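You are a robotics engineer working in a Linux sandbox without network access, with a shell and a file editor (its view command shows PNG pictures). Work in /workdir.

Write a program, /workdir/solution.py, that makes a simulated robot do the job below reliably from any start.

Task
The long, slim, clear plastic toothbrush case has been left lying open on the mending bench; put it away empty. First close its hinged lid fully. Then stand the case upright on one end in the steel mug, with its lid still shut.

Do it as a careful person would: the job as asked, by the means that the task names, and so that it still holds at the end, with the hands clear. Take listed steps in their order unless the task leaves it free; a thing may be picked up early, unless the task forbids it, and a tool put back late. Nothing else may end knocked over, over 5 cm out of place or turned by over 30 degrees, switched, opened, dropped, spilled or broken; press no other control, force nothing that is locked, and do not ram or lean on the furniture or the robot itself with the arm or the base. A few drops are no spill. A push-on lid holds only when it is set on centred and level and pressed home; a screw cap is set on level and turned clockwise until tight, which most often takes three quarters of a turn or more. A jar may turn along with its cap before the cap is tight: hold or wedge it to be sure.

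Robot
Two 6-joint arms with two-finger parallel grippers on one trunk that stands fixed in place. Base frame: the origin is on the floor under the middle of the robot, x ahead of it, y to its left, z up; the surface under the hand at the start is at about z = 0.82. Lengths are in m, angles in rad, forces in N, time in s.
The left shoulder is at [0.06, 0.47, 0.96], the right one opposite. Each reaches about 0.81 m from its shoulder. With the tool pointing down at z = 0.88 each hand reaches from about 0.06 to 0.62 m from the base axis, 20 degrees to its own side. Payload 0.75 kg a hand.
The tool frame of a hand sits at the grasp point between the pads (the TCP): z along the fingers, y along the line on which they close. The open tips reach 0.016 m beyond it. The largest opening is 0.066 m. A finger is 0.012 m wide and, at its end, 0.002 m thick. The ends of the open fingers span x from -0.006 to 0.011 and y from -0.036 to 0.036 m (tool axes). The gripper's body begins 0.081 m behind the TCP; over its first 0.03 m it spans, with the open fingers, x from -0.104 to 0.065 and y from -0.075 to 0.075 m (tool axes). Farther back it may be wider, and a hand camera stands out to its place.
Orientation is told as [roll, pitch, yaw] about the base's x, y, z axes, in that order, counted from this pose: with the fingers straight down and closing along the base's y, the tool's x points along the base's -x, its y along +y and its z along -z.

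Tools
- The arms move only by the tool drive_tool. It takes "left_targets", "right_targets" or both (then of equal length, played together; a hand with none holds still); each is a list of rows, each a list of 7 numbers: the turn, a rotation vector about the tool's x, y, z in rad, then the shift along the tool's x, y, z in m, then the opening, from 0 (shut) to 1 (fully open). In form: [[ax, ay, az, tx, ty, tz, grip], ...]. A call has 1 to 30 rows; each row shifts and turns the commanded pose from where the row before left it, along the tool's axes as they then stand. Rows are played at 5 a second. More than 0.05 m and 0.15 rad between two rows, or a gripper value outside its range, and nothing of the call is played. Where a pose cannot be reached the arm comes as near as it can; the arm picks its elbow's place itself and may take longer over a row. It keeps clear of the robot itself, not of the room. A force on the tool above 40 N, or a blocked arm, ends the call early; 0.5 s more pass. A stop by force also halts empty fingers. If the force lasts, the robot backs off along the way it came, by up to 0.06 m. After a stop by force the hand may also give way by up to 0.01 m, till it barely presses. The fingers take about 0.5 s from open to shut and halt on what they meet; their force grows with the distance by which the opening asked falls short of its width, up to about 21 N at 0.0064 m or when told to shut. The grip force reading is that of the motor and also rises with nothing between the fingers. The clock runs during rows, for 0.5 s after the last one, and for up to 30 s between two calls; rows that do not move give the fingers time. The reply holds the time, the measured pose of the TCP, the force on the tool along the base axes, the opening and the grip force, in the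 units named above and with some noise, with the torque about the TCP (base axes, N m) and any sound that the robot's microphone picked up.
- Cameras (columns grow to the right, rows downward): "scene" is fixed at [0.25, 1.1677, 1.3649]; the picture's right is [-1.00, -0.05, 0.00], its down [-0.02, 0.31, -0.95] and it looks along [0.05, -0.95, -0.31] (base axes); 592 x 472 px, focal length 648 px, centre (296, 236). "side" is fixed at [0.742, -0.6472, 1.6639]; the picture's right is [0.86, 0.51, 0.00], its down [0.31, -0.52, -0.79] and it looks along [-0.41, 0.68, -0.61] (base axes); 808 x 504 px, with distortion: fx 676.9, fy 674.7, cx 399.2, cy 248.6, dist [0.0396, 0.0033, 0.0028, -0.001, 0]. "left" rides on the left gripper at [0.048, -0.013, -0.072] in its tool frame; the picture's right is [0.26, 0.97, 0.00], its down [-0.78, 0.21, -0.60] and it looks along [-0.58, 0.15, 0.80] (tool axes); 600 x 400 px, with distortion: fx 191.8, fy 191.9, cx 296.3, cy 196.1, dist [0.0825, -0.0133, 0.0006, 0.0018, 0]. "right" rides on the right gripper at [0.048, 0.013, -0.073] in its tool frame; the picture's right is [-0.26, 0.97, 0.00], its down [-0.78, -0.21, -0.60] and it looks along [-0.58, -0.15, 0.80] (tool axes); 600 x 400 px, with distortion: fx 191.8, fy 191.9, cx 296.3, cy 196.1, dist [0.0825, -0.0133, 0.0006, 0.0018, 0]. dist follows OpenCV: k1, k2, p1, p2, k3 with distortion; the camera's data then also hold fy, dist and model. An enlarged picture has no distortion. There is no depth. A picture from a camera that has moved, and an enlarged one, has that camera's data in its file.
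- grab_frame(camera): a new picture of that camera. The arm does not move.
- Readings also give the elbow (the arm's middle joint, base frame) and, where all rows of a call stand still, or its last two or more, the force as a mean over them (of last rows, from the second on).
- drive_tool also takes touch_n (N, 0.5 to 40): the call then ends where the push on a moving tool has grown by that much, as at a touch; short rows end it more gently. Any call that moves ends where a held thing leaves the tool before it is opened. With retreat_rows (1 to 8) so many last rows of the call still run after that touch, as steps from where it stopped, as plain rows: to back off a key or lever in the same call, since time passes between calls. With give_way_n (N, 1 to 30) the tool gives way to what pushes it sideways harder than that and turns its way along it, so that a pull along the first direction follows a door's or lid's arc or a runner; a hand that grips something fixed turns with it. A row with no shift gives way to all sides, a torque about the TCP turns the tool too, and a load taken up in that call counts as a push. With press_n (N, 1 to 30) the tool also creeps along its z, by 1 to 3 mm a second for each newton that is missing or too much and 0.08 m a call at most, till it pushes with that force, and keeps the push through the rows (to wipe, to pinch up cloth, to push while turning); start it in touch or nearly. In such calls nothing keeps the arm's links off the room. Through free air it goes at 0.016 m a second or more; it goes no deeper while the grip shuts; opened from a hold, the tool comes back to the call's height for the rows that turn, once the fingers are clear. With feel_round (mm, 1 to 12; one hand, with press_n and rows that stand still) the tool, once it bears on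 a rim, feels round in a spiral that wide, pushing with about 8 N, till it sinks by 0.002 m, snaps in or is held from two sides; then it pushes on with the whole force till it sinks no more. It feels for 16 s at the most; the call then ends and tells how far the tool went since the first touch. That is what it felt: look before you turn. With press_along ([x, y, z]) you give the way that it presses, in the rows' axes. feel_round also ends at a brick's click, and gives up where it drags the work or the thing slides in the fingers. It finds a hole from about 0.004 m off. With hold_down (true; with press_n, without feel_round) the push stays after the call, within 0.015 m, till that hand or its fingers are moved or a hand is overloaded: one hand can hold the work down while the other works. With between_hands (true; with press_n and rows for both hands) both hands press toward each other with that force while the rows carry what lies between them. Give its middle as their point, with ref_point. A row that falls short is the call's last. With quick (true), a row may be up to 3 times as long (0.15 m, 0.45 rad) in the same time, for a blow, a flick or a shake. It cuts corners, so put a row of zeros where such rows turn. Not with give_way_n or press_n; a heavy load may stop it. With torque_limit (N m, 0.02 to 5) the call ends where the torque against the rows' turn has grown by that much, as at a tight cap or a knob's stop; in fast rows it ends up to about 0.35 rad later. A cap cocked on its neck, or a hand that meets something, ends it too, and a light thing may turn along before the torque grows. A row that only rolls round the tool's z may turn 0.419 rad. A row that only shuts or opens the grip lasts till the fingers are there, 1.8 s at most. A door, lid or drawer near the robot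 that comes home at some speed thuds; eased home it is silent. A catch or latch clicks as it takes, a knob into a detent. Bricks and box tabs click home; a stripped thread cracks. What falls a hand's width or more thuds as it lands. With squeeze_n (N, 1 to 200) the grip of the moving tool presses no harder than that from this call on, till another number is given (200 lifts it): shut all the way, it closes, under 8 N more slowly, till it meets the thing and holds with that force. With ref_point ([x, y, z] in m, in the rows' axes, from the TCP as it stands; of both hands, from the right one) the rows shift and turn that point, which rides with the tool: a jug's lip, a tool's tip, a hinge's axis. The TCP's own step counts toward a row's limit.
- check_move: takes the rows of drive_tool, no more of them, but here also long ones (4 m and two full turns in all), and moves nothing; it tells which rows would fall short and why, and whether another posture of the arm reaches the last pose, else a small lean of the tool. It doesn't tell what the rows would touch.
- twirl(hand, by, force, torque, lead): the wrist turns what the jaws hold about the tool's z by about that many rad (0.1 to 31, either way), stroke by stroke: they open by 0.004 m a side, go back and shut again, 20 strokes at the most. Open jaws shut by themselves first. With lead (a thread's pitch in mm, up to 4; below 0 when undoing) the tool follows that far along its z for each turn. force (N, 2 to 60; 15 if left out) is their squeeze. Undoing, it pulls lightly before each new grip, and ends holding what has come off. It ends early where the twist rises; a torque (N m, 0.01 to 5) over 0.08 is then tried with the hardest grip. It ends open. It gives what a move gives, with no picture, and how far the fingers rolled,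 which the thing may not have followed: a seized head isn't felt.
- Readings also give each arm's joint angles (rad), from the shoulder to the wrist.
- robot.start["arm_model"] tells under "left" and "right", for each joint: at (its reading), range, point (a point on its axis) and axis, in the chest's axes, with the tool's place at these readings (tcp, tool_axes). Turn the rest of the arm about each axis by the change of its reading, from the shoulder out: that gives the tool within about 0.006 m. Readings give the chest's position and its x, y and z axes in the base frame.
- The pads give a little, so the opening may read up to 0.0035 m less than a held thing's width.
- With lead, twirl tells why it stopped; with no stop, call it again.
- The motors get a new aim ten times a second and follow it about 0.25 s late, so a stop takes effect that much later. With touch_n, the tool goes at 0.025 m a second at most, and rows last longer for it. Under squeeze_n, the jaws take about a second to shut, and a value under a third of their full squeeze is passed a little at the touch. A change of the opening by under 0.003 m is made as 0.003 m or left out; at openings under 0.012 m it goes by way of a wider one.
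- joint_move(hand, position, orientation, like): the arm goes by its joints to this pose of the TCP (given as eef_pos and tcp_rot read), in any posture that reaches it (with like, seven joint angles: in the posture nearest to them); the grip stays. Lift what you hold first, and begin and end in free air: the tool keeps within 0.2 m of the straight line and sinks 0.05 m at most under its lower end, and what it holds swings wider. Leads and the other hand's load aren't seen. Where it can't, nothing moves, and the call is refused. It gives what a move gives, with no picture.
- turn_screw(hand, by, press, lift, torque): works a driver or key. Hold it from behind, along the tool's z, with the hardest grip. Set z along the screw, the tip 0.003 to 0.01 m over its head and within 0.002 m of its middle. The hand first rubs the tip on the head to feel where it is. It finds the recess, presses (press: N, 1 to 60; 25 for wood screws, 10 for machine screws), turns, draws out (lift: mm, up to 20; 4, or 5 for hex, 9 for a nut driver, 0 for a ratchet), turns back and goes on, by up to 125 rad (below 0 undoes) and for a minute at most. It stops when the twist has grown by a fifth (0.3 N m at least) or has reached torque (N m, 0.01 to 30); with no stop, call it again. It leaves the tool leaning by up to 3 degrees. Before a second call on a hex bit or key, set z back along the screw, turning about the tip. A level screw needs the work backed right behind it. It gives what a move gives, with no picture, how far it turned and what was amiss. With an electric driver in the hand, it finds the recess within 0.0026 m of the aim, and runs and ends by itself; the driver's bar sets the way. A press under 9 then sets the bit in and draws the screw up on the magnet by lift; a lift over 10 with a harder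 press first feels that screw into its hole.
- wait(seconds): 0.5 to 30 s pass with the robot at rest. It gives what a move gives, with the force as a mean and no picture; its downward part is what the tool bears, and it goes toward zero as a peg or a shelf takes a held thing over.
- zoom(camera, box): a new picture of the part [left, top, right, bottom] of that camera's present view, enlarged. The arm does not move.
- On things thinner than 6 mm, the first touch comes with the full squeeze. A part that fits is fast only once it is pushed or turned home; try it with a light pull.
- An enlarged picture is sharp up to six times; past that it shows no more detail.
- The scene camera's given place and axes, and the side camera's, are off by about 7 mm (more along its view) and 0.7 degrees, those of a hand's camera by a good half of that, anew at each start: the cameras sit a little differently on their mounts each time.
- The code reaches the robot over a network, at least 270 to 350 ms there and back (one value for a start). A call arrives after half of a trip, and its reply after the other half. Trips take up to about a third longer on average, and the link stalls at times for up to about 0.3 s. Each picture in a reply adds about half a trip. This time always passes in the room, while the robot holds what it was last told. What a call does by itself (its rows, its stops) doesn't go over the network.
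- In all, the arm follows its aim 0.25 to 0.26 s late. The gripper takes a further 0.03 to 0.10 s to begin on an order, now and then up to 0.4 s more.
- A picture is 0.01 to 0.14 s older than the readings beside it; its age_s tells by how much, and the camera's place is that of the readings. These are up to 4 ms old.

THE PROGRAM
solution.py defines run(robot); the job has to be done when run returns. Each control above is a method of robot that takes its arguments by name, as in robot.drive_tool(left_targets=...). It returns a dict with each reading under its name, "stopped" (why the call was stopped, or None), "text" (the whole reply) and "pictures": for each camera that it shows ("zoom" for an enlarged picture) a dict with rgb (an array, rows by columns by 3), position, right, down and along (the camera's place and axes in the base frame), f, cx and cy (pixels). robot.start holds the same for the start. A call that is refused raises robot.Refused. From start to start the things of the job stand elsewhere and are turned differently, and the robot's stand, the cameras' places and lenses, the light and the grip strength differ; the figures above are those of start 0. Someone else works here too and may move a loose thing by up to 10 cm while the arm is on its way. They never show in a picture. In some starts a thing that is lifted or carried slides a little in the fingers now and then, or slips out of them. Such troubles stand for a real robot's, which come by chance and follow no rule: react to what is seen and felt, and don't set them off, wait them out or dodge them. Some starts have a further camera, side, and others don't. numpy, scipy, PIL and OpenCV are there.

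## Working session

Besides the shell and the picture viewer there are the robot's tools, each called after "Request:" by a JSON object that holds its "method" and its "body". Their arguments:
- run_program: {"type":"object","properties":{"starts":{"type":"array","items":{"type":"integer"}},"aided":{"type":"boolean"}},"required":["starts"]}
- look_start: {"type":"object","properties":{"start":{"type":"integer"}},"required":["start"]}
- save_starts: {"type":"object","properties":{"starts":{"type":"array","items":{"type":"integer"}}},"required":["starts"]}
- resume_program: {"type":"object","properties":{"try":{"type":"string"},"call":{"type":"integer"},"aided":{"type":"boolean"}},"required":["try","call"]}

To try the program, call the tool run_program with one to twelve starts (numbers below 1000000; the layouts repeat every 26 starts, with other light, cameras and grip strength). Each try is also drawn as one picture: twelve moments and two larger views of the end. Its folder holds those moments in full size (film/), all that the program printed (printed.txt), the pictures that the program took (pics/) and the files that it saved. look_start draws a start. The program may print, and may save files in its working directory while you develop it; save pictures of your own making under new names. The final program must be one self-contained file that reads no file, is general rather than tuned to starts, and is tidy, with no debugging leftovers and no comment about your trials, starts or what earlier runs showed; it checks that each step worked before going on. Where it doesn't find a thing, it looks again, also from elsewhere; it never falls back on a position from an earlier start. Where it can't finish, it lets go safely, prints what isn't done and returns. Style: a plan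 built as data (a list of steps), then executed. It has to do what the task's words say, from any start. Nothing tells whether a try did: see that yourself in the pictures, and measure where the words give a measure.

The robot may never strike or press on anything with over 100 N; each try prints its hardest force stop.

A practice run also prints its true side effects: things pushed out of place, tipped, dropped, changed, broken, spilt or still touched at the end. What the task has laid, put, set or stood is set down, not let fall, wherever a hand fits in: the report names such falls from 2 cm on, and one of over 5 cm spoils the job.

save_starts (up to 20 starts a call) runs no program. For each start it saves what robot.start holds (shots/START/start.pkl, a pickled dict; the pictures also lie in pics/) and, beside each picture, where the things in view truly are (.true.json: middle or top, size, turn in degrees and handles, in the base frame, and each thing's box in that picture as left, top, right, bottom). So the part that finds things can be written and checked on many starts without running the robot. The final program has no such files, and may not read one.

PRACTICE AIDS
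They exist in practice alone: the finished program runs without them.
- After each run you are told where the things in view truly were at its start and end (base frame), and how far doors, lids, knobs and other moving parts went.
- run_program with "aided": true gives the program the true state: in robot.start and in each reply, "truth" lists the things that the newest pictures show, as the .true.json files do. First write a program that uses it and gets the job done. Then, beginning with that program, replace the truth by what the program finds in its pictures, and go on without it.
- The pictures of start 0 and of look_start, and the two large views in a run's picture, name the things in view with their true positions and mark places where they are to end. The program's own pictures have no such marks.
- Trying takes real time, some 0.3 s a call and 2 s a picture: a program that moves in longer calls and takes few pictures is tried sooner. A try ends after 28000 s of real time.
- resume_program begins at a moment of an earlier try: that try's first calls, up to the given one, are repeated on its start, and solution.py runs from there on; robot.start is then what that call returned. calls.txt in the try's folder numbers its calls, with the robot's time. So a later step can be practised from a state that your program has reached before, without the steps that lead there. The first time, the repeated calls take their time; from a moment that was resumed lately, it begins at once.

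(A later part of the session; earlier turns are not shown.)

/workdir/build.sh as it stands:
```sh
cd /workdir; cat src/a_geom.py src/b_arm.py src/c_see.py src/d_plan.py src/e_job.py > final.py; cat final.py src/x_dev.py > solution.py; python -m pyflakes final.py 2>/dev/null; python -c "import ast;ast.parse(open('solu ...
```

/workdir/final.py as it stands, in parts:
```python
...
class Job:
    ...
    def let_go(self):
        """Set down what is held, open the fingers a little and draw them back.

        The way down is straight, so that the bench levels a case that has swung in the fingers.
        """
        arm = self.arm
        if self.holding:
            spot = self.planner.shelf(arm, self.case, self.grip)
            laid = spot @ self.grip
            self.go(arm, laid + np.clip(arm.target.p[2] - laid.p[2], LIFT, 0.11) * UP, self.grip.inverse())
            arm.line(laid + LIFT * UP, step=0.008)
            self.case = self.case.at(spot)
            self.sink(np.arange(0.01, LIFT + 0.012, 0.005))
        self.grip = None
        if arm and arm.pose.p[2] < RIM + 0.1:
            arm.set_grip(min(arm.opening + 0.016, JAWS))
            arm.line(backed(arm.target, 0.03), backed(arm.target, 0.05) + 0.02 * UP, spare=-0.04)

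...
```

```bash
cd /workdir && cp final.py solution.py && head -32 runs/040_start8421/trace.txt | cut -c1-200; grep -n "SETBACK\|fit_held" runs/040_start8421/trace.txt
```

```text
   JUMP l [330 429 1072] -> [330 429 1071] time: 144.5
   JUMP r [208 -302 1138] -> [208 -302 1138] time: 145.6
   149.9 l 17 [396 -20 974] lag [6 1 21] F [-10 17 7] w 0.0353 | [393 -35 910] y-108.0 t60 lid -0.0 mug [393 272] 
   JUMP l [391 -22 953] -> [396 -21 974] time: 151.0
   152.3 l 2 [396 -21 974] lag [6 1 21] F [9 -3 21] w 0.0353 | [393 -36 910] y-108.0 t60 lid -0.0 mug [393 272] 
   155.3 l 11 [392 -23 877] lag [2 -1 4] F [4 -2 7] w 0.0356 | [374 -70 843] y-112.0 t7 lid -0.0 mug [393 272] 
   156.6 l 2 [392 -23 866] lag [2 -1 3] F [4 -1 7] w 0.0356 | [373 -72 836] y-112.0 t3 lid -0.0 mug [393 272] 
   157.7 l 1 [392 -23 862] lag [1 -1 4] F [4 -2 7] w 0.0353 | [373 -72 833] y-112.0 t2 lid -0.0 mug [393 272] 
   158.7 l 1 [392 -23 860] lag [2 -1 7] F [6 -3 11] w 0.0353 | [373 -73 831] y-112.0 t2 lid -0.0 mug [393 272] 
   159.8 l 1 [392 -24 859] lag [2 -3 12] F [12 -7 16] w 0.0353 | [373 -74 832] y-112.0 t2 lid -0.0 mug [393 272] 
   161.9 l 1 [392 -24 860] lag [2 -3 12] F [-5 5 -2] w 0.0512 | [373 -74 831] y-112.0 t0 lid -0.0 mug [393 272] 
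   163.6 l 4 [401 3 906] lag [1 1 -5] F [0 -1 -8] w 0.0512 | [373 -74 831] y-112.0 t0 lid -0.0 mug [393 272] 
CHECK
   168.2 l 16 [212 301 1138] lag [2 1 -3] F [6 -6 7] w 0.0512 | [373 -74 831] y-112.0 t0 lid -0.0 mug [393 272] 
   169.5 l 1 [212 302 1137] lag [2 2 -3] F [5 -6 7] w 0.0 | [373 -74 831] y-112.0 t0 lid -0.0 mug [393 272] 
 #4 fit_rim 0.84 [0.389 0.277 0.896] 0.1s
 #4 mouth_tint 0 0.1s
 #4 fit_rim 0.38 [0.388 0.311 0.92 ] 0.1s
 #4 mouth_tint nan 0.1s
 #4 fit_rim 0.81 [0.395 0.273 0.896] 0.1s
 #4 mouth_tint 2 0.1s
 #4 fit_rim 0.81 [0.394 0.279 0.908] 0.1s
 #4 mouth_tint -3 0.1s
 #4 fit_rim 0.00 [0.354 0.232 0.908] 0.1s
 #4 mouth_tint nan 0.1s
SETBACK the case is not in the mug
SURVEY
 #8 find_case 0.97 0.353 -0.098 z-27 y-112 op0 b22 r-5 p-1 3.0s
 #8 find_case 0.97 0.379 -0.056 z+11 y-111 op0 b22 r1 p-0 2.7s
 #8 find_case 0.96 0.390 -0.092 z-21 y-114 op0 b22 r-1 p-2 2.8s
 #8 find_case 0.93 0.367 -0.065 z+0 y-113 op0 b22 r-9 p1 3.2s
 #8 consensus 3.67 0.373 -0.078 z+11 y-111 op0 b22 r1 p-0 0.0s
26:SETBACK the case is not in the mug
53: #14 fit_held 0.44 end moved [-0 -3 3] 1.0s
66: #19 fit_held 0.96 end moved [6 -0 -15] 0.8s
```

View /workdir/runs/040_start8421/film.png

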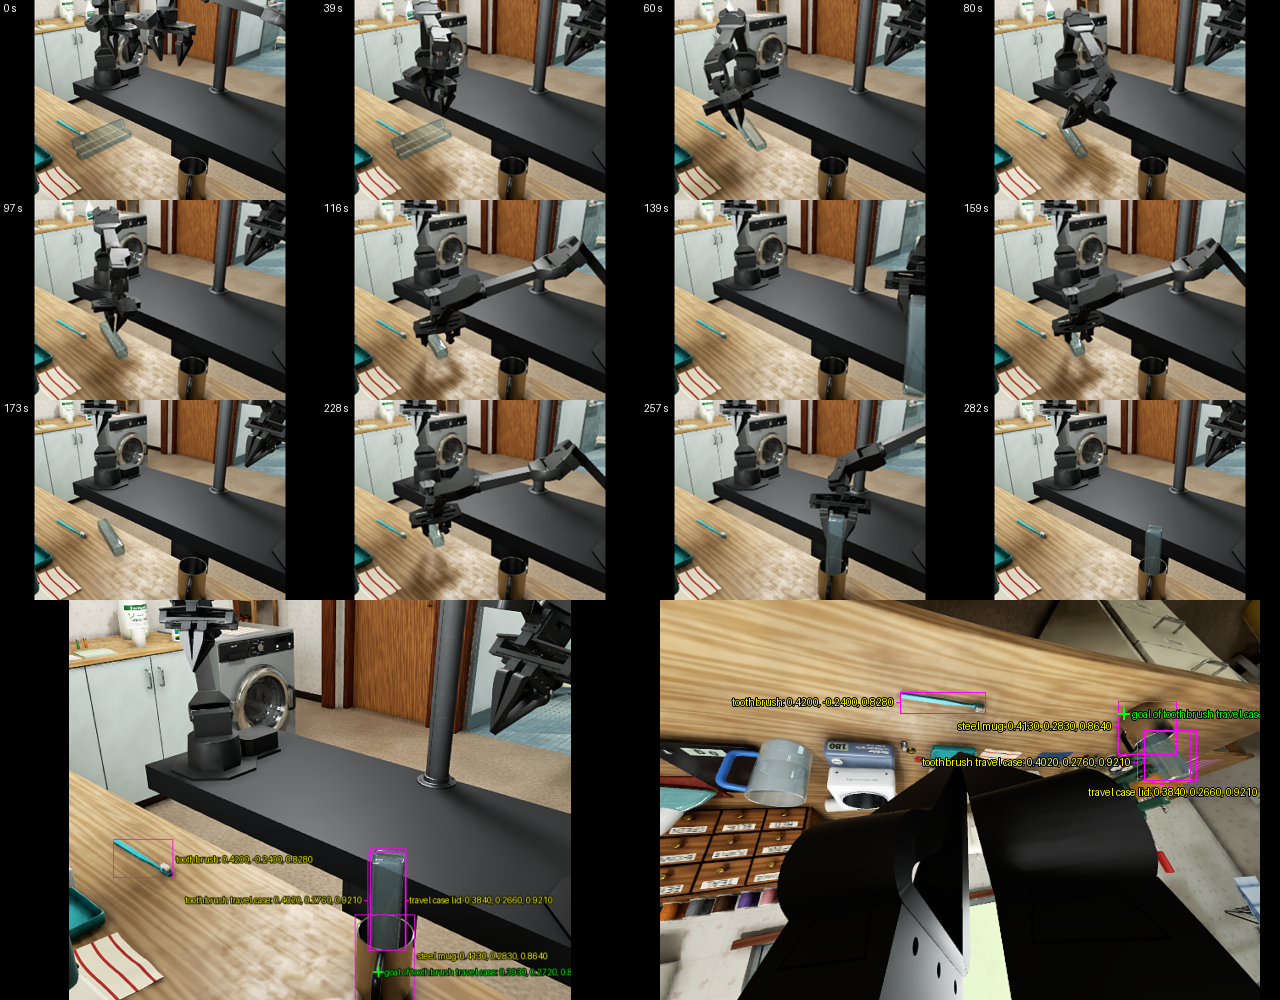

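```bash
cd /workdir && sed -i 's/laid.p\[2\], LIFT, 0.11)/laid.p[2], LIFT, 0.15)/' src/e_job.py && sh build.sh && cp src/* old/v21/ && cp final.py old/final_v21.py && python mk21.py
```

```text
[ 0.377 -0.057  0.854] [[-0.366  0.931  0.006]
 [-0.931 -0.366 -0.007]
 [-0.005 -0.008  1.   ]]
```

Request:
{"method": "resume_program", "body": {"try": "037_start8421", "call": 76, "aided": true}}

```text
start 8421: the program ran to its end; ended at 278 s after 80 calls; force stops 0; side effects: none; picture: runs/041_start8421/film.png
truly, at the start (base frame, m): travel case lid middle [0.402, -0.093, 0.856], turned to 110.0 degrees (shut 0.0, open 110.0); toothbrush travel case middle [0.405, -0.06, 0.831], turned 174.0 degrees; steel mug middle [0.414, 0.283, 0.864], turned -152.0 degrees; toothbrush middle [0.42, -0.24, 0.828], turned 90.0 degrees; stitch length dial middle [0.684, -0.175, 1.053], turned to 60.0 degrees (shut 0.0, open 180.0); thread tension dial middle [0.689, 0.105, 1.058], turned to 90.0 degrees (shut 0.0, open 180.0); notions tray middle [0.595, -0.18, 0.83], turned -90.0 degrees; striped hem sample middle [0.603, -0.023, 0.821], its own corners [[0.57, 0.047, 0.822], [0.561, -0.082, 0.822], [0.634, -0.093, 0.821], [0.643, 0.037, 0.821]], 100% lying open; sewing start button middle [0.697, 0.098, 1.01], slid to -0.0 (shut 0.0, open 0.003); thimble middle [0.563, -0.32, 0.831], turned 90.0 degrees; sewing machine power switch middle [0.687, -0.168, 0.92], slid to 0.0 (shut 0.0, open 0.014)
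truly, at the end (base frame, m): travel case lid middle [0.382, 0.264, 0.921], turned to 0.0 degrees (shut 0.0, open 110.0); toothbrush travel case middle [0.4, 0.273, 0.921], turned 118.0 degrees; steel mug middle [0.414, 0.283, 0.864], turned -152.0 degrees; toothbrush middle [0.42, -0.24, 0.828], turned 90.0 degrees
truly, parts that move: travel case lid turns from 0 (shut) to 110 (open) degrees: 110 at the start, -0 to 110 on the way, 0 at the end; stitch length dial turns from 0 (shut) to 180 (open) degrees: 60 at the start, 60 to 60 on the way, 60 at the end; thread tension dial turns from 0 (shut) to 180 (open) degrees: 90 at the start, 90 to 90 on the way, 90 at the end; sewing start button slides from 0 (shut) to 3 (open) mm: -0 at the start, -0 to -0 on the way, -0 at the end; sewing machine power switch slides from 0 (shut) to 14 (open) mm: 0 at the start, 0 to 0 on the way, 0 at the end; bobbin winder switch slides from 0 (shut) to 14 (open) mm: 0 at the start, 0 to 0 on the way, 0 at the end; needle bar slides from 0 (shut) to 10 (open) mm: 0 at the start, 0 to 0 on the way, 0 at the end; presser foot lever slides from 0 (shut) to 14 (open) mm: 0 at the start, 0 to 0 on the way, 0 at the end
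calibrate: swung
check: the case is not in the mug
Done: the case is shut and stands in the mug.
```

```bash
cd /workdir && cp final.py solution.py && cmp solution.py old/final_v21.py && head -9 runs/041_start8421/trace.txt | cut -c1-150; python -c "print([9000+105*k for k in range(26)])"
```

```text
   JUMP l [330 429 1072] -> [330 429 1071] time: 144.5
   JUMP r [208 -302 1138] -> [208 -302 1138] time: 145.6
   149.8 l 17 [390 -21 993] lag [-0 1 0] F [-18 19 -8] w 0.0353 | [386 -37 925] y-110.0 t59 lid 0.0 mug [394 272] 
   153.9 l 16 [392 -23 877] lag [1 -1 4] F [3 -2 8] w 0.0353 | [371 -76 842] y-112.0 t6 lid -0.0 mug [394 272] 
   155.2 l 2 [391 -23 866] lag [1 -1 3] F [-0 2 6] w 0.0353 | [370 -78 835] y-112.0 t2 lid -0.0 mug [394 272] 
   156.2 l 1 [392 -23 862] lag [1 -2 4] F [4 -2 7] w 0.0353 | [370 -78 832] y-112.0 t2 lid -0.0 mug [394 272] 
   157.3 l 1 [392 -24 861] lag [1 -2 8] F [8 -6 13] w 0.0353 | [370 -79 832] y-112.0 t2 lid -0.0 mug [394 272] 
   158.3 l 1 [392 -25 861] lag [1 -3 13] F [3 -0 16] w 0.0353 | [371 -80 832] y-112.0 t2 lid -0.0 mug [394 272] 
   160.4 l 1 [392 -25 861] lag [2 -3 13] F [-5 5 -2] w 0.0512 | [372 -81 831] y-112.0 t0 lid -0.0 mug [394 272] 
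[9000, 9105, 9210, 9315, 9420, 9525, 9630, 9735, 9840, 9945, 10050, 10155, 10260, 10365, 10470, 10575, 10680, 10785, 10890, 10995, 11100, 11205, 11310, 11415, 11520, 11625]
```

Request:
{"method": "run_program", "body": {"starts": [9000,9105,9210,9315,9420,9525,9630,9735]}}

```text
start 9000: the program ran to its end; ended at 235 s after 119 calls; force stops 0; side effects: none; picture: runs/042_start9000/film.png
truly, at the start (base frame, m): travel case lid middle [0.324, -0.076, 0.856], turned to 110.0 degrees (shut 0.0, open 110.0); toothbrush travel case middle [0.356, -0.085, 0.831], turned 75.0 degrees; steel mug middle [0.337, 0.238, 0.864], turned -82.0 degrees; toothbrush middle [0.42, -0.235, 0.828], turned 90.0 degrees; stitch length dial middle [0.684, -0.225, 1.053], turned to 60.0 degrees (shut 0.0, open 180.0); notions tray middle [0.595, -0.23, 0.83], turned -90.0 degrees; striped hem sample middle [0.603, -0.073, 0.821], its own corners [[0.57, -0.003, 0.822], [0.561, -0.132, 0.822], [0.634, -0.143, 0.821], [0.643, -0.013, 0.821]], 100% lying open; thread tension dial middle [0.689, 0.055, 1.058], turned to 90.0 degrees (shut 0.0, open 180.0); sewing machine power switch middle [0.687, -0.218, 0.92], slid to 0.0 (shut 0.0, open 0.014); thimble middle [0.563, -0.37, 0.831], turned 90.0 degrees; sewing start button middle [0.697, 0.048, 1.01], slid to -0.0 (shut 0.0, open 0.003); denim patch middle [0.604, 0.127, 0.821], its own corners [[0.558, 0.189, 0.821], [0.563, 0.069, 0.822], [0.647, 0.066, 0.821], [0.642, 0.186, 0.821]], 100% lying open; brass button middle [0.59, -0.35, 0.824], turned 90.0 degrees; bobbin middle [0.575, 0.26, 0.826], turned 90.0 degrees; coat button middle [0.63, -0.325, 0.822], turned 90.0 degrees
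truly, at the end (base frame, m): travel case lid middle [0.327, 0.213, 0.921], turned to 0.0 degrees (shut 0.0, open 110.0); toothbrush travel case middle [0.348, 0.215, 0.921], turned 98.0 degrees; steel mug middle [0.337, 0.238, 0.864], turned -82.0 degrees; toothbrush middle [0.42, -0.235, 0.828], turned 90.0 degrees
truly, parts that move: travel case lid turns from 0 (shut) to 110 (open) degrees: 110 at the start, -0 to 110 on the way, 0 at the end; stitch length dial turns from 0 (shut) to 180 (open) degrees: 60 at the start, 60 to 60 on the way, 60 at the end; thread tension dial turns from 0 (shut) to 180 (open) degrees: 90 at the start, 90 to 90 on the way, 90 at the end; sewing machine power switch slides from 0 (shut) to 14 (open) mm: 0 at the start, 0 to 0 on the way, 0 at the end; sewing start button slides from 0 (shut) to 3 (open) mm: -0 at the start, -0 to -0 on the way, -0 at the end; needle bar slides from 0 (shut) to 10 (open) mm: 0 at the start, 0 to 0 on the way, 0 at the end; presser foot lever slides from 0 (shut) to 14 (open) mm: 0 at the start, 0 to 0 on the way, 0 at the end; bobbin winder switch slides from 0 (shut) to 14 (open) mm: 0 at the start, 0 to 0 on the way, 0 at the end
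fold: the case has been moved
Done: the case is shut and stands in the mug.

start 9105: the program ran to its end; ended at 197 s after 110 calls; force stops 0; side effects: none; picture: runs/042_start9105/film.png
truly, at the start (base frame, m): travel case lid middle [0.417, 0.031, 0.856], turned to 110.0 degrees (shut 0.0, open 110.0); toothbrush travel case middle [0.426, 0.063, 0.831], turned 165.0 degrees; steel mug middle [0.469, 0.193, 0.864], turned -66.0 degrees; toothbrush middle [0.42, -0.234, 0.828], turned 90.0 degrees; thread tension dial middle [0.689, 0.105, 1.058], turned to 90.0 degrees (shut 0.0, open 180.0); sewing start button middle [0.697, 0.098, 1.01], slid to -0.0 (shut 0.0, open 0.003); striped hem sample middle [0.603, -0.023, 0.821], its own corners [[0.57, 0.047, 0.822], [0.561, -0.082, 0.822], [0.634, -0.093, 0.821], [0.643, 0.037, 0.821]], 100% lying open; stitch length dial middle [0.684, -0.175, 1.053], turned to 60.0 degrees (shut 0.0, open 180.0); bobbin middle [0.575, 0.31, 0.826], turned 90.0 degrees; notions tray middle [0.595, -0.18, 0.83], turned -90.0 degrees; denim patch middle [0.604, 0.177, 0.821], its own corners [[0.558, 0.239, 0.821], [0.563, 0.119, 0.822], [0.647, 0.116, 0.821], [0.642, 0.236, 0.821]], 100% lying open; spare bobbin middle [0.572, 0.35, 0.826], turned 90.0 degrees
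truly, at the end (base frame, m): travel case lid middle [0.461, 0.168, 0.921], turned to 0.0 degrees (shut 0.0, open 110.0); toothbrush travel case middle [0.482, 0.168, 0.921], turned -81.0 degrees; steel mug middle [0.469, 0.192, 0.864], turned -68.0 degrees; toothbrush middle [0.42, -0.234, 0.828], turned 90.0 degrees
truly, parts that move: travel case lid turns from 0 (shut) to 110 (open) degrees: 110 at the start, -0 to 110 on the way, 0 at the end; thread tension dial turns from 0 (shut) to 180 (open) degrees: 90 at the start, 90 to 90 on the way, 90 at the end; sewing start button slides from 0 (shut) to 3 (open) mm: -0 at the start, -0 to -0 on the way, -0 at the end; stitch length dial turns from 0 (shut) to 180 (open) degrees: 60 at the start, 60 to 60 on the way, 60 at the end; needle bar slides from 0 (shut) to 10 (open) mm: 0 at the start, 0 to 0 on the way, 0 at the end; presser foot lever slides from 0 (shut) to 14 (open) mm: 0 at the start, 0 to 0 on the way, 0 at the end; sewing machine power switch slides from 0 (shut) to 14 (open) mm: 0 at the start, 0 to 0 on the way, 0 at the end; ultrasonic start button slides from 0 (shut) to 3 (open) mm: -0 at the start, -0 to -0 on the way, -0 at the end
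Done: the case is shut and stands in the mug.

start 9210: the program ran to its end; ended at 197 s after 112 calls; force stops 0; side effects: none; picture: runs/042_start9210/film.png
truly, at the start (base frame, m): travel case lid middle [0.445, -0.046, 0.856], turned to 110.0 degrees (shut 0.0, open 110.0); toothbrush travel case middle [0.438, -0.078, 0.831], turned -13.0 degrees; steel mug middle [0.475, 0.122, 0.864], turned 144.0 degrees; toothbrush middle [0.42, -0.386, 0.828], turned 90.0 degrees; stitch length dial middle [0.684, -0.175, 1.053], turned to 60.0 degrees (shut 0.0, open 180.0); thimble middle [0.563, -0.32, 0.831], turned 90.0 degrees; notions tray middle [0.595, -0.18, 0.83], turned -90.0 degrees; brass button middle [0.59, -0.3, 0.824], turned 90.0 degrees; thread tension dial middle [0.689, 0.105, 1.058], turned to 90.0 degrees (shut 0.0, open 180.0); sewing machine power switch middle [0.687, -0.168, 0.92], slid to 0.0 (shut 0.0, open 0.014); sewing start button middle [0.697, 0.098, 1.01], slid to -0.0 (shut 0.0, open 0.003); denim patch middle [0.604, 0.177, 0.821], its own corners [[0.558, 0.239, 0.821], [0.563, 0.119, 0.822], [0.647, 0.116, 0.821], [0.642, 0.236, 0.821]], 100% lying open; coat button middle [0.63, -0.275, 0.822], turned 90.0 degrees; striped hem sample middle [0.603, -0.023, 0.821], its own corners [[0.57, 0.047, 0.822], [0.561, -0.082, 0.822], [0.634, -0.093, 0.821], [0.643, 0.037, 0.821]], 100% lying open
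truly, at the end (base frame, m): travel case lid middle [0.443, 0.134, 0.921], turned to -0.0 degrees (shut 0.0, open 110.0); toothbrush travel case middle [0.464, 0.136, 0.921], turned 157.0 degrees; steel mug middle [0.475, 0.122, 0.864], turned 144.0 degrees; toothbrush middle [0.42, -0.386, 0.828], turned 90.0 degrees
truly, parts that move: travel case lid turns from 0 (shut) to 110 (open) degrees: 110 at the start, -0 to 110 on the way, -0 at the end; stitch length dial turns from 0 (shut) to 180 (open) degrees: 60 at the start, 60 to 60 on the way, 60 at the end; thread tension dial turns from 0 (shut) to 180 (open) degrees: 90 at the start, 90 to 90 on the way, 90 at the end; sewing machine power switch slides from 0 (shut) to 14 (open) mm: 0 at the start, 0 to 0 on the way, 0 at the end; sewing start button slides from 0 (shut) to 3 (open) mm: -0 at the start, -0 to -0 on the way, -0 at the end; needle bar slides from 0 (shut) to 10 (open) mm: 0 at the start, 0 to 0 on the way, 0 at the end; presser foot lever slides from 0 (shut) to 14 (open) mm: 0 at the start, 0 to 0 on the way, 0 at the end; ultrasonic start button slides from 0 (shut) to 3 (open) mm: -0 at the start, -0 to -0 on the way, -0 at the end
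Done: the case is shut and stands in the mug.

start 9315: the program ran to its end; ended at 175 s after 104 calls; force stops 0; side effects: none; picture: runs/042_start9315/film.png
truly, at the start (base frame, m): travel case lid middle [0.445, 0.045, 0.856], turned to 110.0 degrees (shut 0.0, open 110.0); toothbrush travel case middle [0.424, 0.07, 0.831], turned -139.0 degrees; steel mug middle [0.486, 0.32, 0.864], turned -54.0 degrees; toothbrush middle [0.42, -0.215, 0.828], turned 90.0 degrees; bobbin middle [0.575, 0.36, 0.826], turned 90.0 degrees; spare bobbin middle [0.572, 0.4, 0.826], turned 90.0 degrees; thread spool middle [0.575, 0.47, 0.845], turned 90.0 degrees; thread tension dial middle [0.689, 0.155, 1.058], turned to 90.0 degrees (shut 0.0, open 180.0); bobbin winder switch middle [0.642, 0.437, 0.872], slid to 0.0 (shut 0.0, open 0.014); denim patch middle [0.604, 0.227, 0.821], its own corners [[0.558, 0.289, 0.821], [0.563, 0.169, 0.822], [0.647, 0.166, 0.821], [0.642, 0.286, 0.821]], 100% lying open; thread spool middle [0.575, 0.52, 0.845], turned 90.0 degrees; stitch length dial middle [0.684, -0.125, 1.053], turned to 60.0 degrees (shut 0.0, open 180.0); winder chuck middle [0.695, 0.39, 0.869], turned to 0.0 degrees (shut 0.0, open 360.0); striped hem sample middle [0.603, 0.027, 0.821], its own corners [[0.57, 0.097, 0.822], [0.561, -0.032, 0.822], [0.634, -0.043, 0.821], [0.643, 0.087, 0.821]], 100% lying open; notions tray middle [0.595, -0.13, 0.83], turned -90.0 degrees; bobbin winder middle [0.675, 0.43, 0.858], turned -90.0 degrees
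truly, at the end (base frame, m): travel case lid middle [0.486, 0.292, 0.921], turned to 0.0 degrees (shut 0.0, open 110.0); toothbrush travel case middle [0.504, 0.303, 0.921], turned -68.0 degrees; steel mug middle [0.486, 0.32, 0.864], turned -54.0 degrees; toothbrush middle [0.42, -0.215, 0.828], turned 90.0 degrees
truly, parts that move: travel case lid turns from 0 (shut) to 110 (open) degrees: 110 at the start, -0 to 110 on the way, 0 at the end; thread tension dial turns from 0 (shut) to 180 (open) degrees: 90 at the start, 90 to 90 on the way, 90 at the end; bobbin winder switch slides from 0 (shut) to 14 (open) mm: 0 at the start, 0 to 0 on the way, 0 at the end; stitch length dial turns from 0 (shut) to 180 (open) degrees: 60 at the start, 60 to 60 on the way, 60 at the end; winder chuck turns from 0 (shut) to 360 (open) degrees: 0 at the start, 0 to 0 on the way, 0 at the end; sewing start button slides from 0 (shut) to 3 (open) mm: -0 at the start, -0 to -0 on the way, -0 at the end; sewing machine power switch slides from 0 (shut) to 14 (open) mm: 0 at the start, 0 to 0 on the way, 0 at the end; needle bar slides from 0 (shut) to 10 (open) mm: 0 at the start, 0 to 0 on the way, 0 at the end
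Done: the case is shut and stands in the mug.

start 9420: the program ran to its end; ended at 156 s after 98 calls; force stops 0; side effects: none; picture: runs/042_start9420/film.png
truly, at the start (base frame, m): travel case lid middle [0.417, -0.33, 0.856], turned to 110.0 degrees (shut 0.0, open 110.0); toothbrush travel case middle [0.439, -0.306, 0.831], turned 138.0 degrees; steel mug middle [0.464, 0.059, 0.864], turned 169.0 degrees; thread spool middle [0.625, 0.47, 0.845], turned 90.0 degrees; thread spool middle [0.625, 0.42, 0.845], turned 90.0 degrees; toothbrush middle [0.47, -0.542, 0.828], turned 90.0 degrees; cloth-wrapped button blank middle [0.635, 0.532, 0.828], turned 90.0 degrees; spare bobbin middle [0.622, 0.35, 0.826], turned 90.0 degrees; cloth-wrapped button blank middle [0.635, 0.568, 0.828], turned 90.0 degrees; bobbin winder switch middle [0.692, 0.387, 0.872], slid to 0.0 (shut 0.0, open 0.014); cloth-wrapped button blank middle [0.67, 0.532, 0.828], turned 90.0 degrees; bobbin middle [0.625, 0.31, 0.826], turned 90.0 degrees; blanks tray middle [0.67, 0.55, 0.827], turned 0.0 degrees; cloth-wrapped button blank middle [0.67, 0.568, 0.828], turned 90.0 degrees; press ram middle [0.705, 0.69, 0.95], slid to -0.0 (shut 0.0, open 0.058); cloth-wrapped button blank middle [0.705, 0.532, 0.828], turned 90.0 degrees
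truly, at the end (base frame, m): travel case lid middle [0.438, 0.05, 0.921], turned to 0.0 degrees (shut 0.0, open 110.0); toothbrush travel case middle [0.444, 0.07, 0.921], turned 5.0 degrees; steel mug middle [0.464, 0.059, 0.864], turned 169.0 degrees
truly, parts that move: travel case lid turns from 0 (shut) to 110 (open) degrees: 110 at the start, -0 to 110 on the way, 0 at the end; bobbin winder switch slides from 0 (shut) to 14 (open) mm: 0 at the start, 0 to 0 on the way, 0 at the end; press ram slides from 0 (shut) to 58 (open) mm: -0 at the start, -0 to -0 on the way, -0 at the end; ultrasonic start button slides from 0 (shut) to 3 (open) mm: -0 at the start, -0 to -0 on the way, -0 at the end; sewing machine power switch slides from 0 (shut) to 14 (open) mm: 0 at the start, 0 to 0 on the way, 0 at the end; stitch length dial turns from 0 (shut) to 180 (open) degrees: 60 at the start, 60 to 60 on the way, 60 at the end; sewing hand wheel turns from 0 (shut) to 360 (open) degrees: -0 at the start, -0 to -0 on the way, -0 at the end; thread tension dial turns from 0 (shut) to 180 (open) degrees: 90 at the start, 90 to 90 on the way, 90 at the end
Done: the case is shut and stands in the mug.

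start 9525: the program ran to its end; ended at 201 s after 118 calls; force stops 0; side effects: none; picture: runs/042_start9525/film.png
truly, at the start (base frame, m): travel case lid middle [0.423, -0.196, 0.856], turned to 110.0 degrees (shut 0.0, open 110.0); toothbrush travel case middle [0.434, -0.227, 0.831], turned 20.0 degrees; steel mug middle [0.479, 0.157, 0.864], turned -17.0 degrees; toothbrush middle [0.42, -0.42, 0.828], turned 90.0 degrees; ultrasonic start button middle [0.582, -0.42, 0.873], slid to -0.0 (shut 0.0, open 0.003); thimble middle [0.563, -0.27, 0.831], turned 90.0 degrees; water jug middle [0.613, -0.551, 0.885], turned -110.0 degrees; ultrasonic bath middle [0.655, -0.37, 0.878], turned -90.0 degrees; brass button middle [0.59, -0.25, 0.824], turned 90.0 degrees; stitch length dial middle [0.684, -0.125, 1.053], turned to 60.0 degrees (shut 0.0, open 180.0); sewing hand wheel middle [0.765, -0.199, 1.035], turned to -0.0 degrees (shut 0.0, open 360.0); notions tray middle [0.595, -0.13, 0.83], turned -90.0 degrees; thread tension dial middle [0.689, 0.155, 1.058], turned to 90.0 degrees (shut 0.0, open 180.0); sewing machine power switch middle [0.687, -0.118, 0.92], slid to 0.0 (shut 0.0, open 0.014); striped hem sample middle [0.603, 0.027, 0.821], its own corners [[0.57, 0.097, 0.822], [0.561, -0.032, 0.822], [0.634, -0.043, 0.821], [0.643, 0.087, 0.821]], 100% lying open; sewing start button middle [0.697, 0.148, 1.01], slid to -0.0 (shut 0.0, open 0.003)
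truly, at the end (base frame, m): travel case lid middle [0.499, 0.166, 0.921], turned to 0.0 degrees (shut 0.0, open 110.0); toothbrush travel case middle [0.505, 0.147, 0.921], turned -3.0 degrees; steel mug middle [0.48, 0.157, 0.864], turned -15.0 degrees; toothbrush middle [0.42, -0.42, 0.828], turned 90.0 degrees
truly, parts that move: travel case lid turns from 0 (shut) to 110 (open) degrees: 110 at the start, -0 to 110 on the way, 0 at the end; ultrasonic start button slides from 0 (shut) to 3 (open) mm: -0 at the start, -0 to -0 on the way, -0 at the end; stitch length dial turns from 0 (shut) to 180 (open) degrees: 60 at the start, 60 to 60 on the way, 60 at the end; sewing hand wheel turns from 0 (shut) to 360 (open) degrees: -0 at the start, -0 to -0 on the way, -0 at the end; thread tension dial turns from 0 (shut) to 180 (open) degrees: 90 at the start, 90 to 90 on the way, 90 at the end; sewing machine power switch slides from 0 (shut) to 14 (open) mm: 0 at the start, 0 to 0 on the way, 0 at the end; sewing start button slides from 0 (shut) to 3 (open) mm: -0 at the start, -0 to -0 on the way, -0 at the end; needle bar slides from 0 (shut) to 10 (open) mm: 0 at the start, 0 to 0 on the way, 0 at the end
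Done: the case is shut and stands in the mug.

start 9630: the program ran to its end; ended at 174 s after 109 calls; force stops 0; side effects: none; picture: runs/042_start9630/film.png
truly, at the start (base frame, m): travel case lid middle [0.432, -0.174, 0.856], turned to 110.0 degrees (shut 0.0, open 110.0); toothbrush travel case middle [0.461, -0.158, 0.831], turned 119.0 degrees; steel mug middle [0.37, 0.028, 0.864], turned 52.0 degrees; stitch length dial middle [0.684, -0.225, 1.053], turned to 60.0 degrees (shut 0.0, open 180.0); thread spool middle [0.575, 0.42, 0.845], turned 90.0 degrees; thread spool middle [0.575, 0.37, 0.845], turned 90.0 degrees; cloth-wrapped button blank middle [0.585, 0.482, 0.828], turned 90.0 degrees; cloth-wrapped button blank middle [0.585, 0.518, 0.828], turned 90.0 degrees; press ram middle [0.655, 0.64, 0.95], slid to -0.0 (shut 0.0, open 0.058)
truly, at the end (base frame, m): travel case lid middle [0.372, 0.044, 0.921], turned to -0.0 degrees (shut 0.0, open 110.0); toothbrush travel case middle [0.391, 0.05, 0.921], turned 64.0 degrees; steel mug middle [0.37, 0.028, 0.864], turned 52.0 degrees; toothbrush middle [0.42, -0.52, 0.828], turned 90.0 degrees
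truly, parts that move: travel case lid turns from 0 (shut) to 110 (open) degrees: 110 at the start, -0 to 110 on the way, -0 at the end; stitch length dial turns from 0 (shut) to 180 (open) degrees: 60 at the start, 60 to 60 on the way, 60 at the end; press ram slides from 0 (shut) to 58 (open) mm: -0 at the start, -0 to -0 on the way, -0 at the end; sewing machine power switch slides from 0 (shut) to 14 (open) mm: 0 at the start, 0 to 0 on the way, 0 at the end; ultrasonic start button slides from 0 (shut) to 3 (open) mm: -0 at the start, -0 to -0 on the way, -0 at the end; sewing start button slides from 0 (shut) to 3 (open) mm: -0 at the start, -0 to -0 on the way, -0 at the end; needle bar slides from 0 (shut) to 10 (open) mm: 0 at the start, 0 to 0 on the way, 0 at the end; thread tension dial turns from 0 (shut) to 180 (open) degrees: 90 at the start, 90 to 90 on the way, 90 at the end
take: the case has been moved
Done: the case is shut and stands in the mug.

start 9735: the program ran to its end; ended at 202 s after 123 calls; force stops 0; side effects: none; picture: runs/042_start9735/film.png
truly, at the start (base frame, m): travel case lid middle [0.36, -0.266, 0.856], turned to 110.0 degrees (shut 0.0, open 110.0); toothbrush travel case middle [0.392, -0.259, 0.831], turned 103.0 degrees; steel mug middle [0.356, 0.066, 0.864], turned -85.0 degrees; toothbrush middle [0.42, -0.492, 0.828], turned 90.0 degrees; ultrasonic start button middle [0.582, -0.47, 0.873], slid to -0.0 (shut 0.0, open 0.003); thread spool middle [0.575, 0.47, 0.845], turned 90.0 degrees; thread spool middle [0.575, 0.42, 0.845], turned 90.0 degrees; thimble middle [0.563, -0.32, 0.831], turned 90.0 degrees; water jug middle [0.613, -0.601, 0.885], turned -110.0 degrees; cloth-wrapped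 button blank middle [0.585, 0.532, 0.828], turned 90.0 degrees; spare bobbin middle [0.572, 0.35, 0.826], turned 90.0 degrees; cloth-wrapped button blank middle [0.585, 0.568, 0.828], turned 90.0 degrees
truly, at the end (base frame, m): travel case lid middle [0.344, 0.038, 0.921], turned to 0.0 degrees (shut 0.0, open 110.0); toothbrush travel case middle [0.363, 0.045, 0.921], turned -103.0 degrees; steel mug middle [0.356, 0.066, 0.864], turned -85.0 degrees; toothbrush middle [0.42, -0.492, 0.828], turned 90.0 degrees
truly, parts that move: travel case lid turns from 0 (shut) to 110 (open) degrees: 110 at the start, -0 to 110 on the way, 0 at the end; ultrasonic start button slides from 0 (shut) to 3 (open) mm: -0 at the start, -0 to -0 on the way, -0 at the end; stitch length dial turns from 0 (shut) to 180 (open) degrees: 60 at the start, 60 to 60 on the way, 60 at the end; sewing machine power switch slides from 0 (shut) to 14 (open) mm: 0 at the start, 0 to 0 on the way, 0 at the end
take: the case has slid in the fingers
Done: the case is shut and stands in the mug.
```

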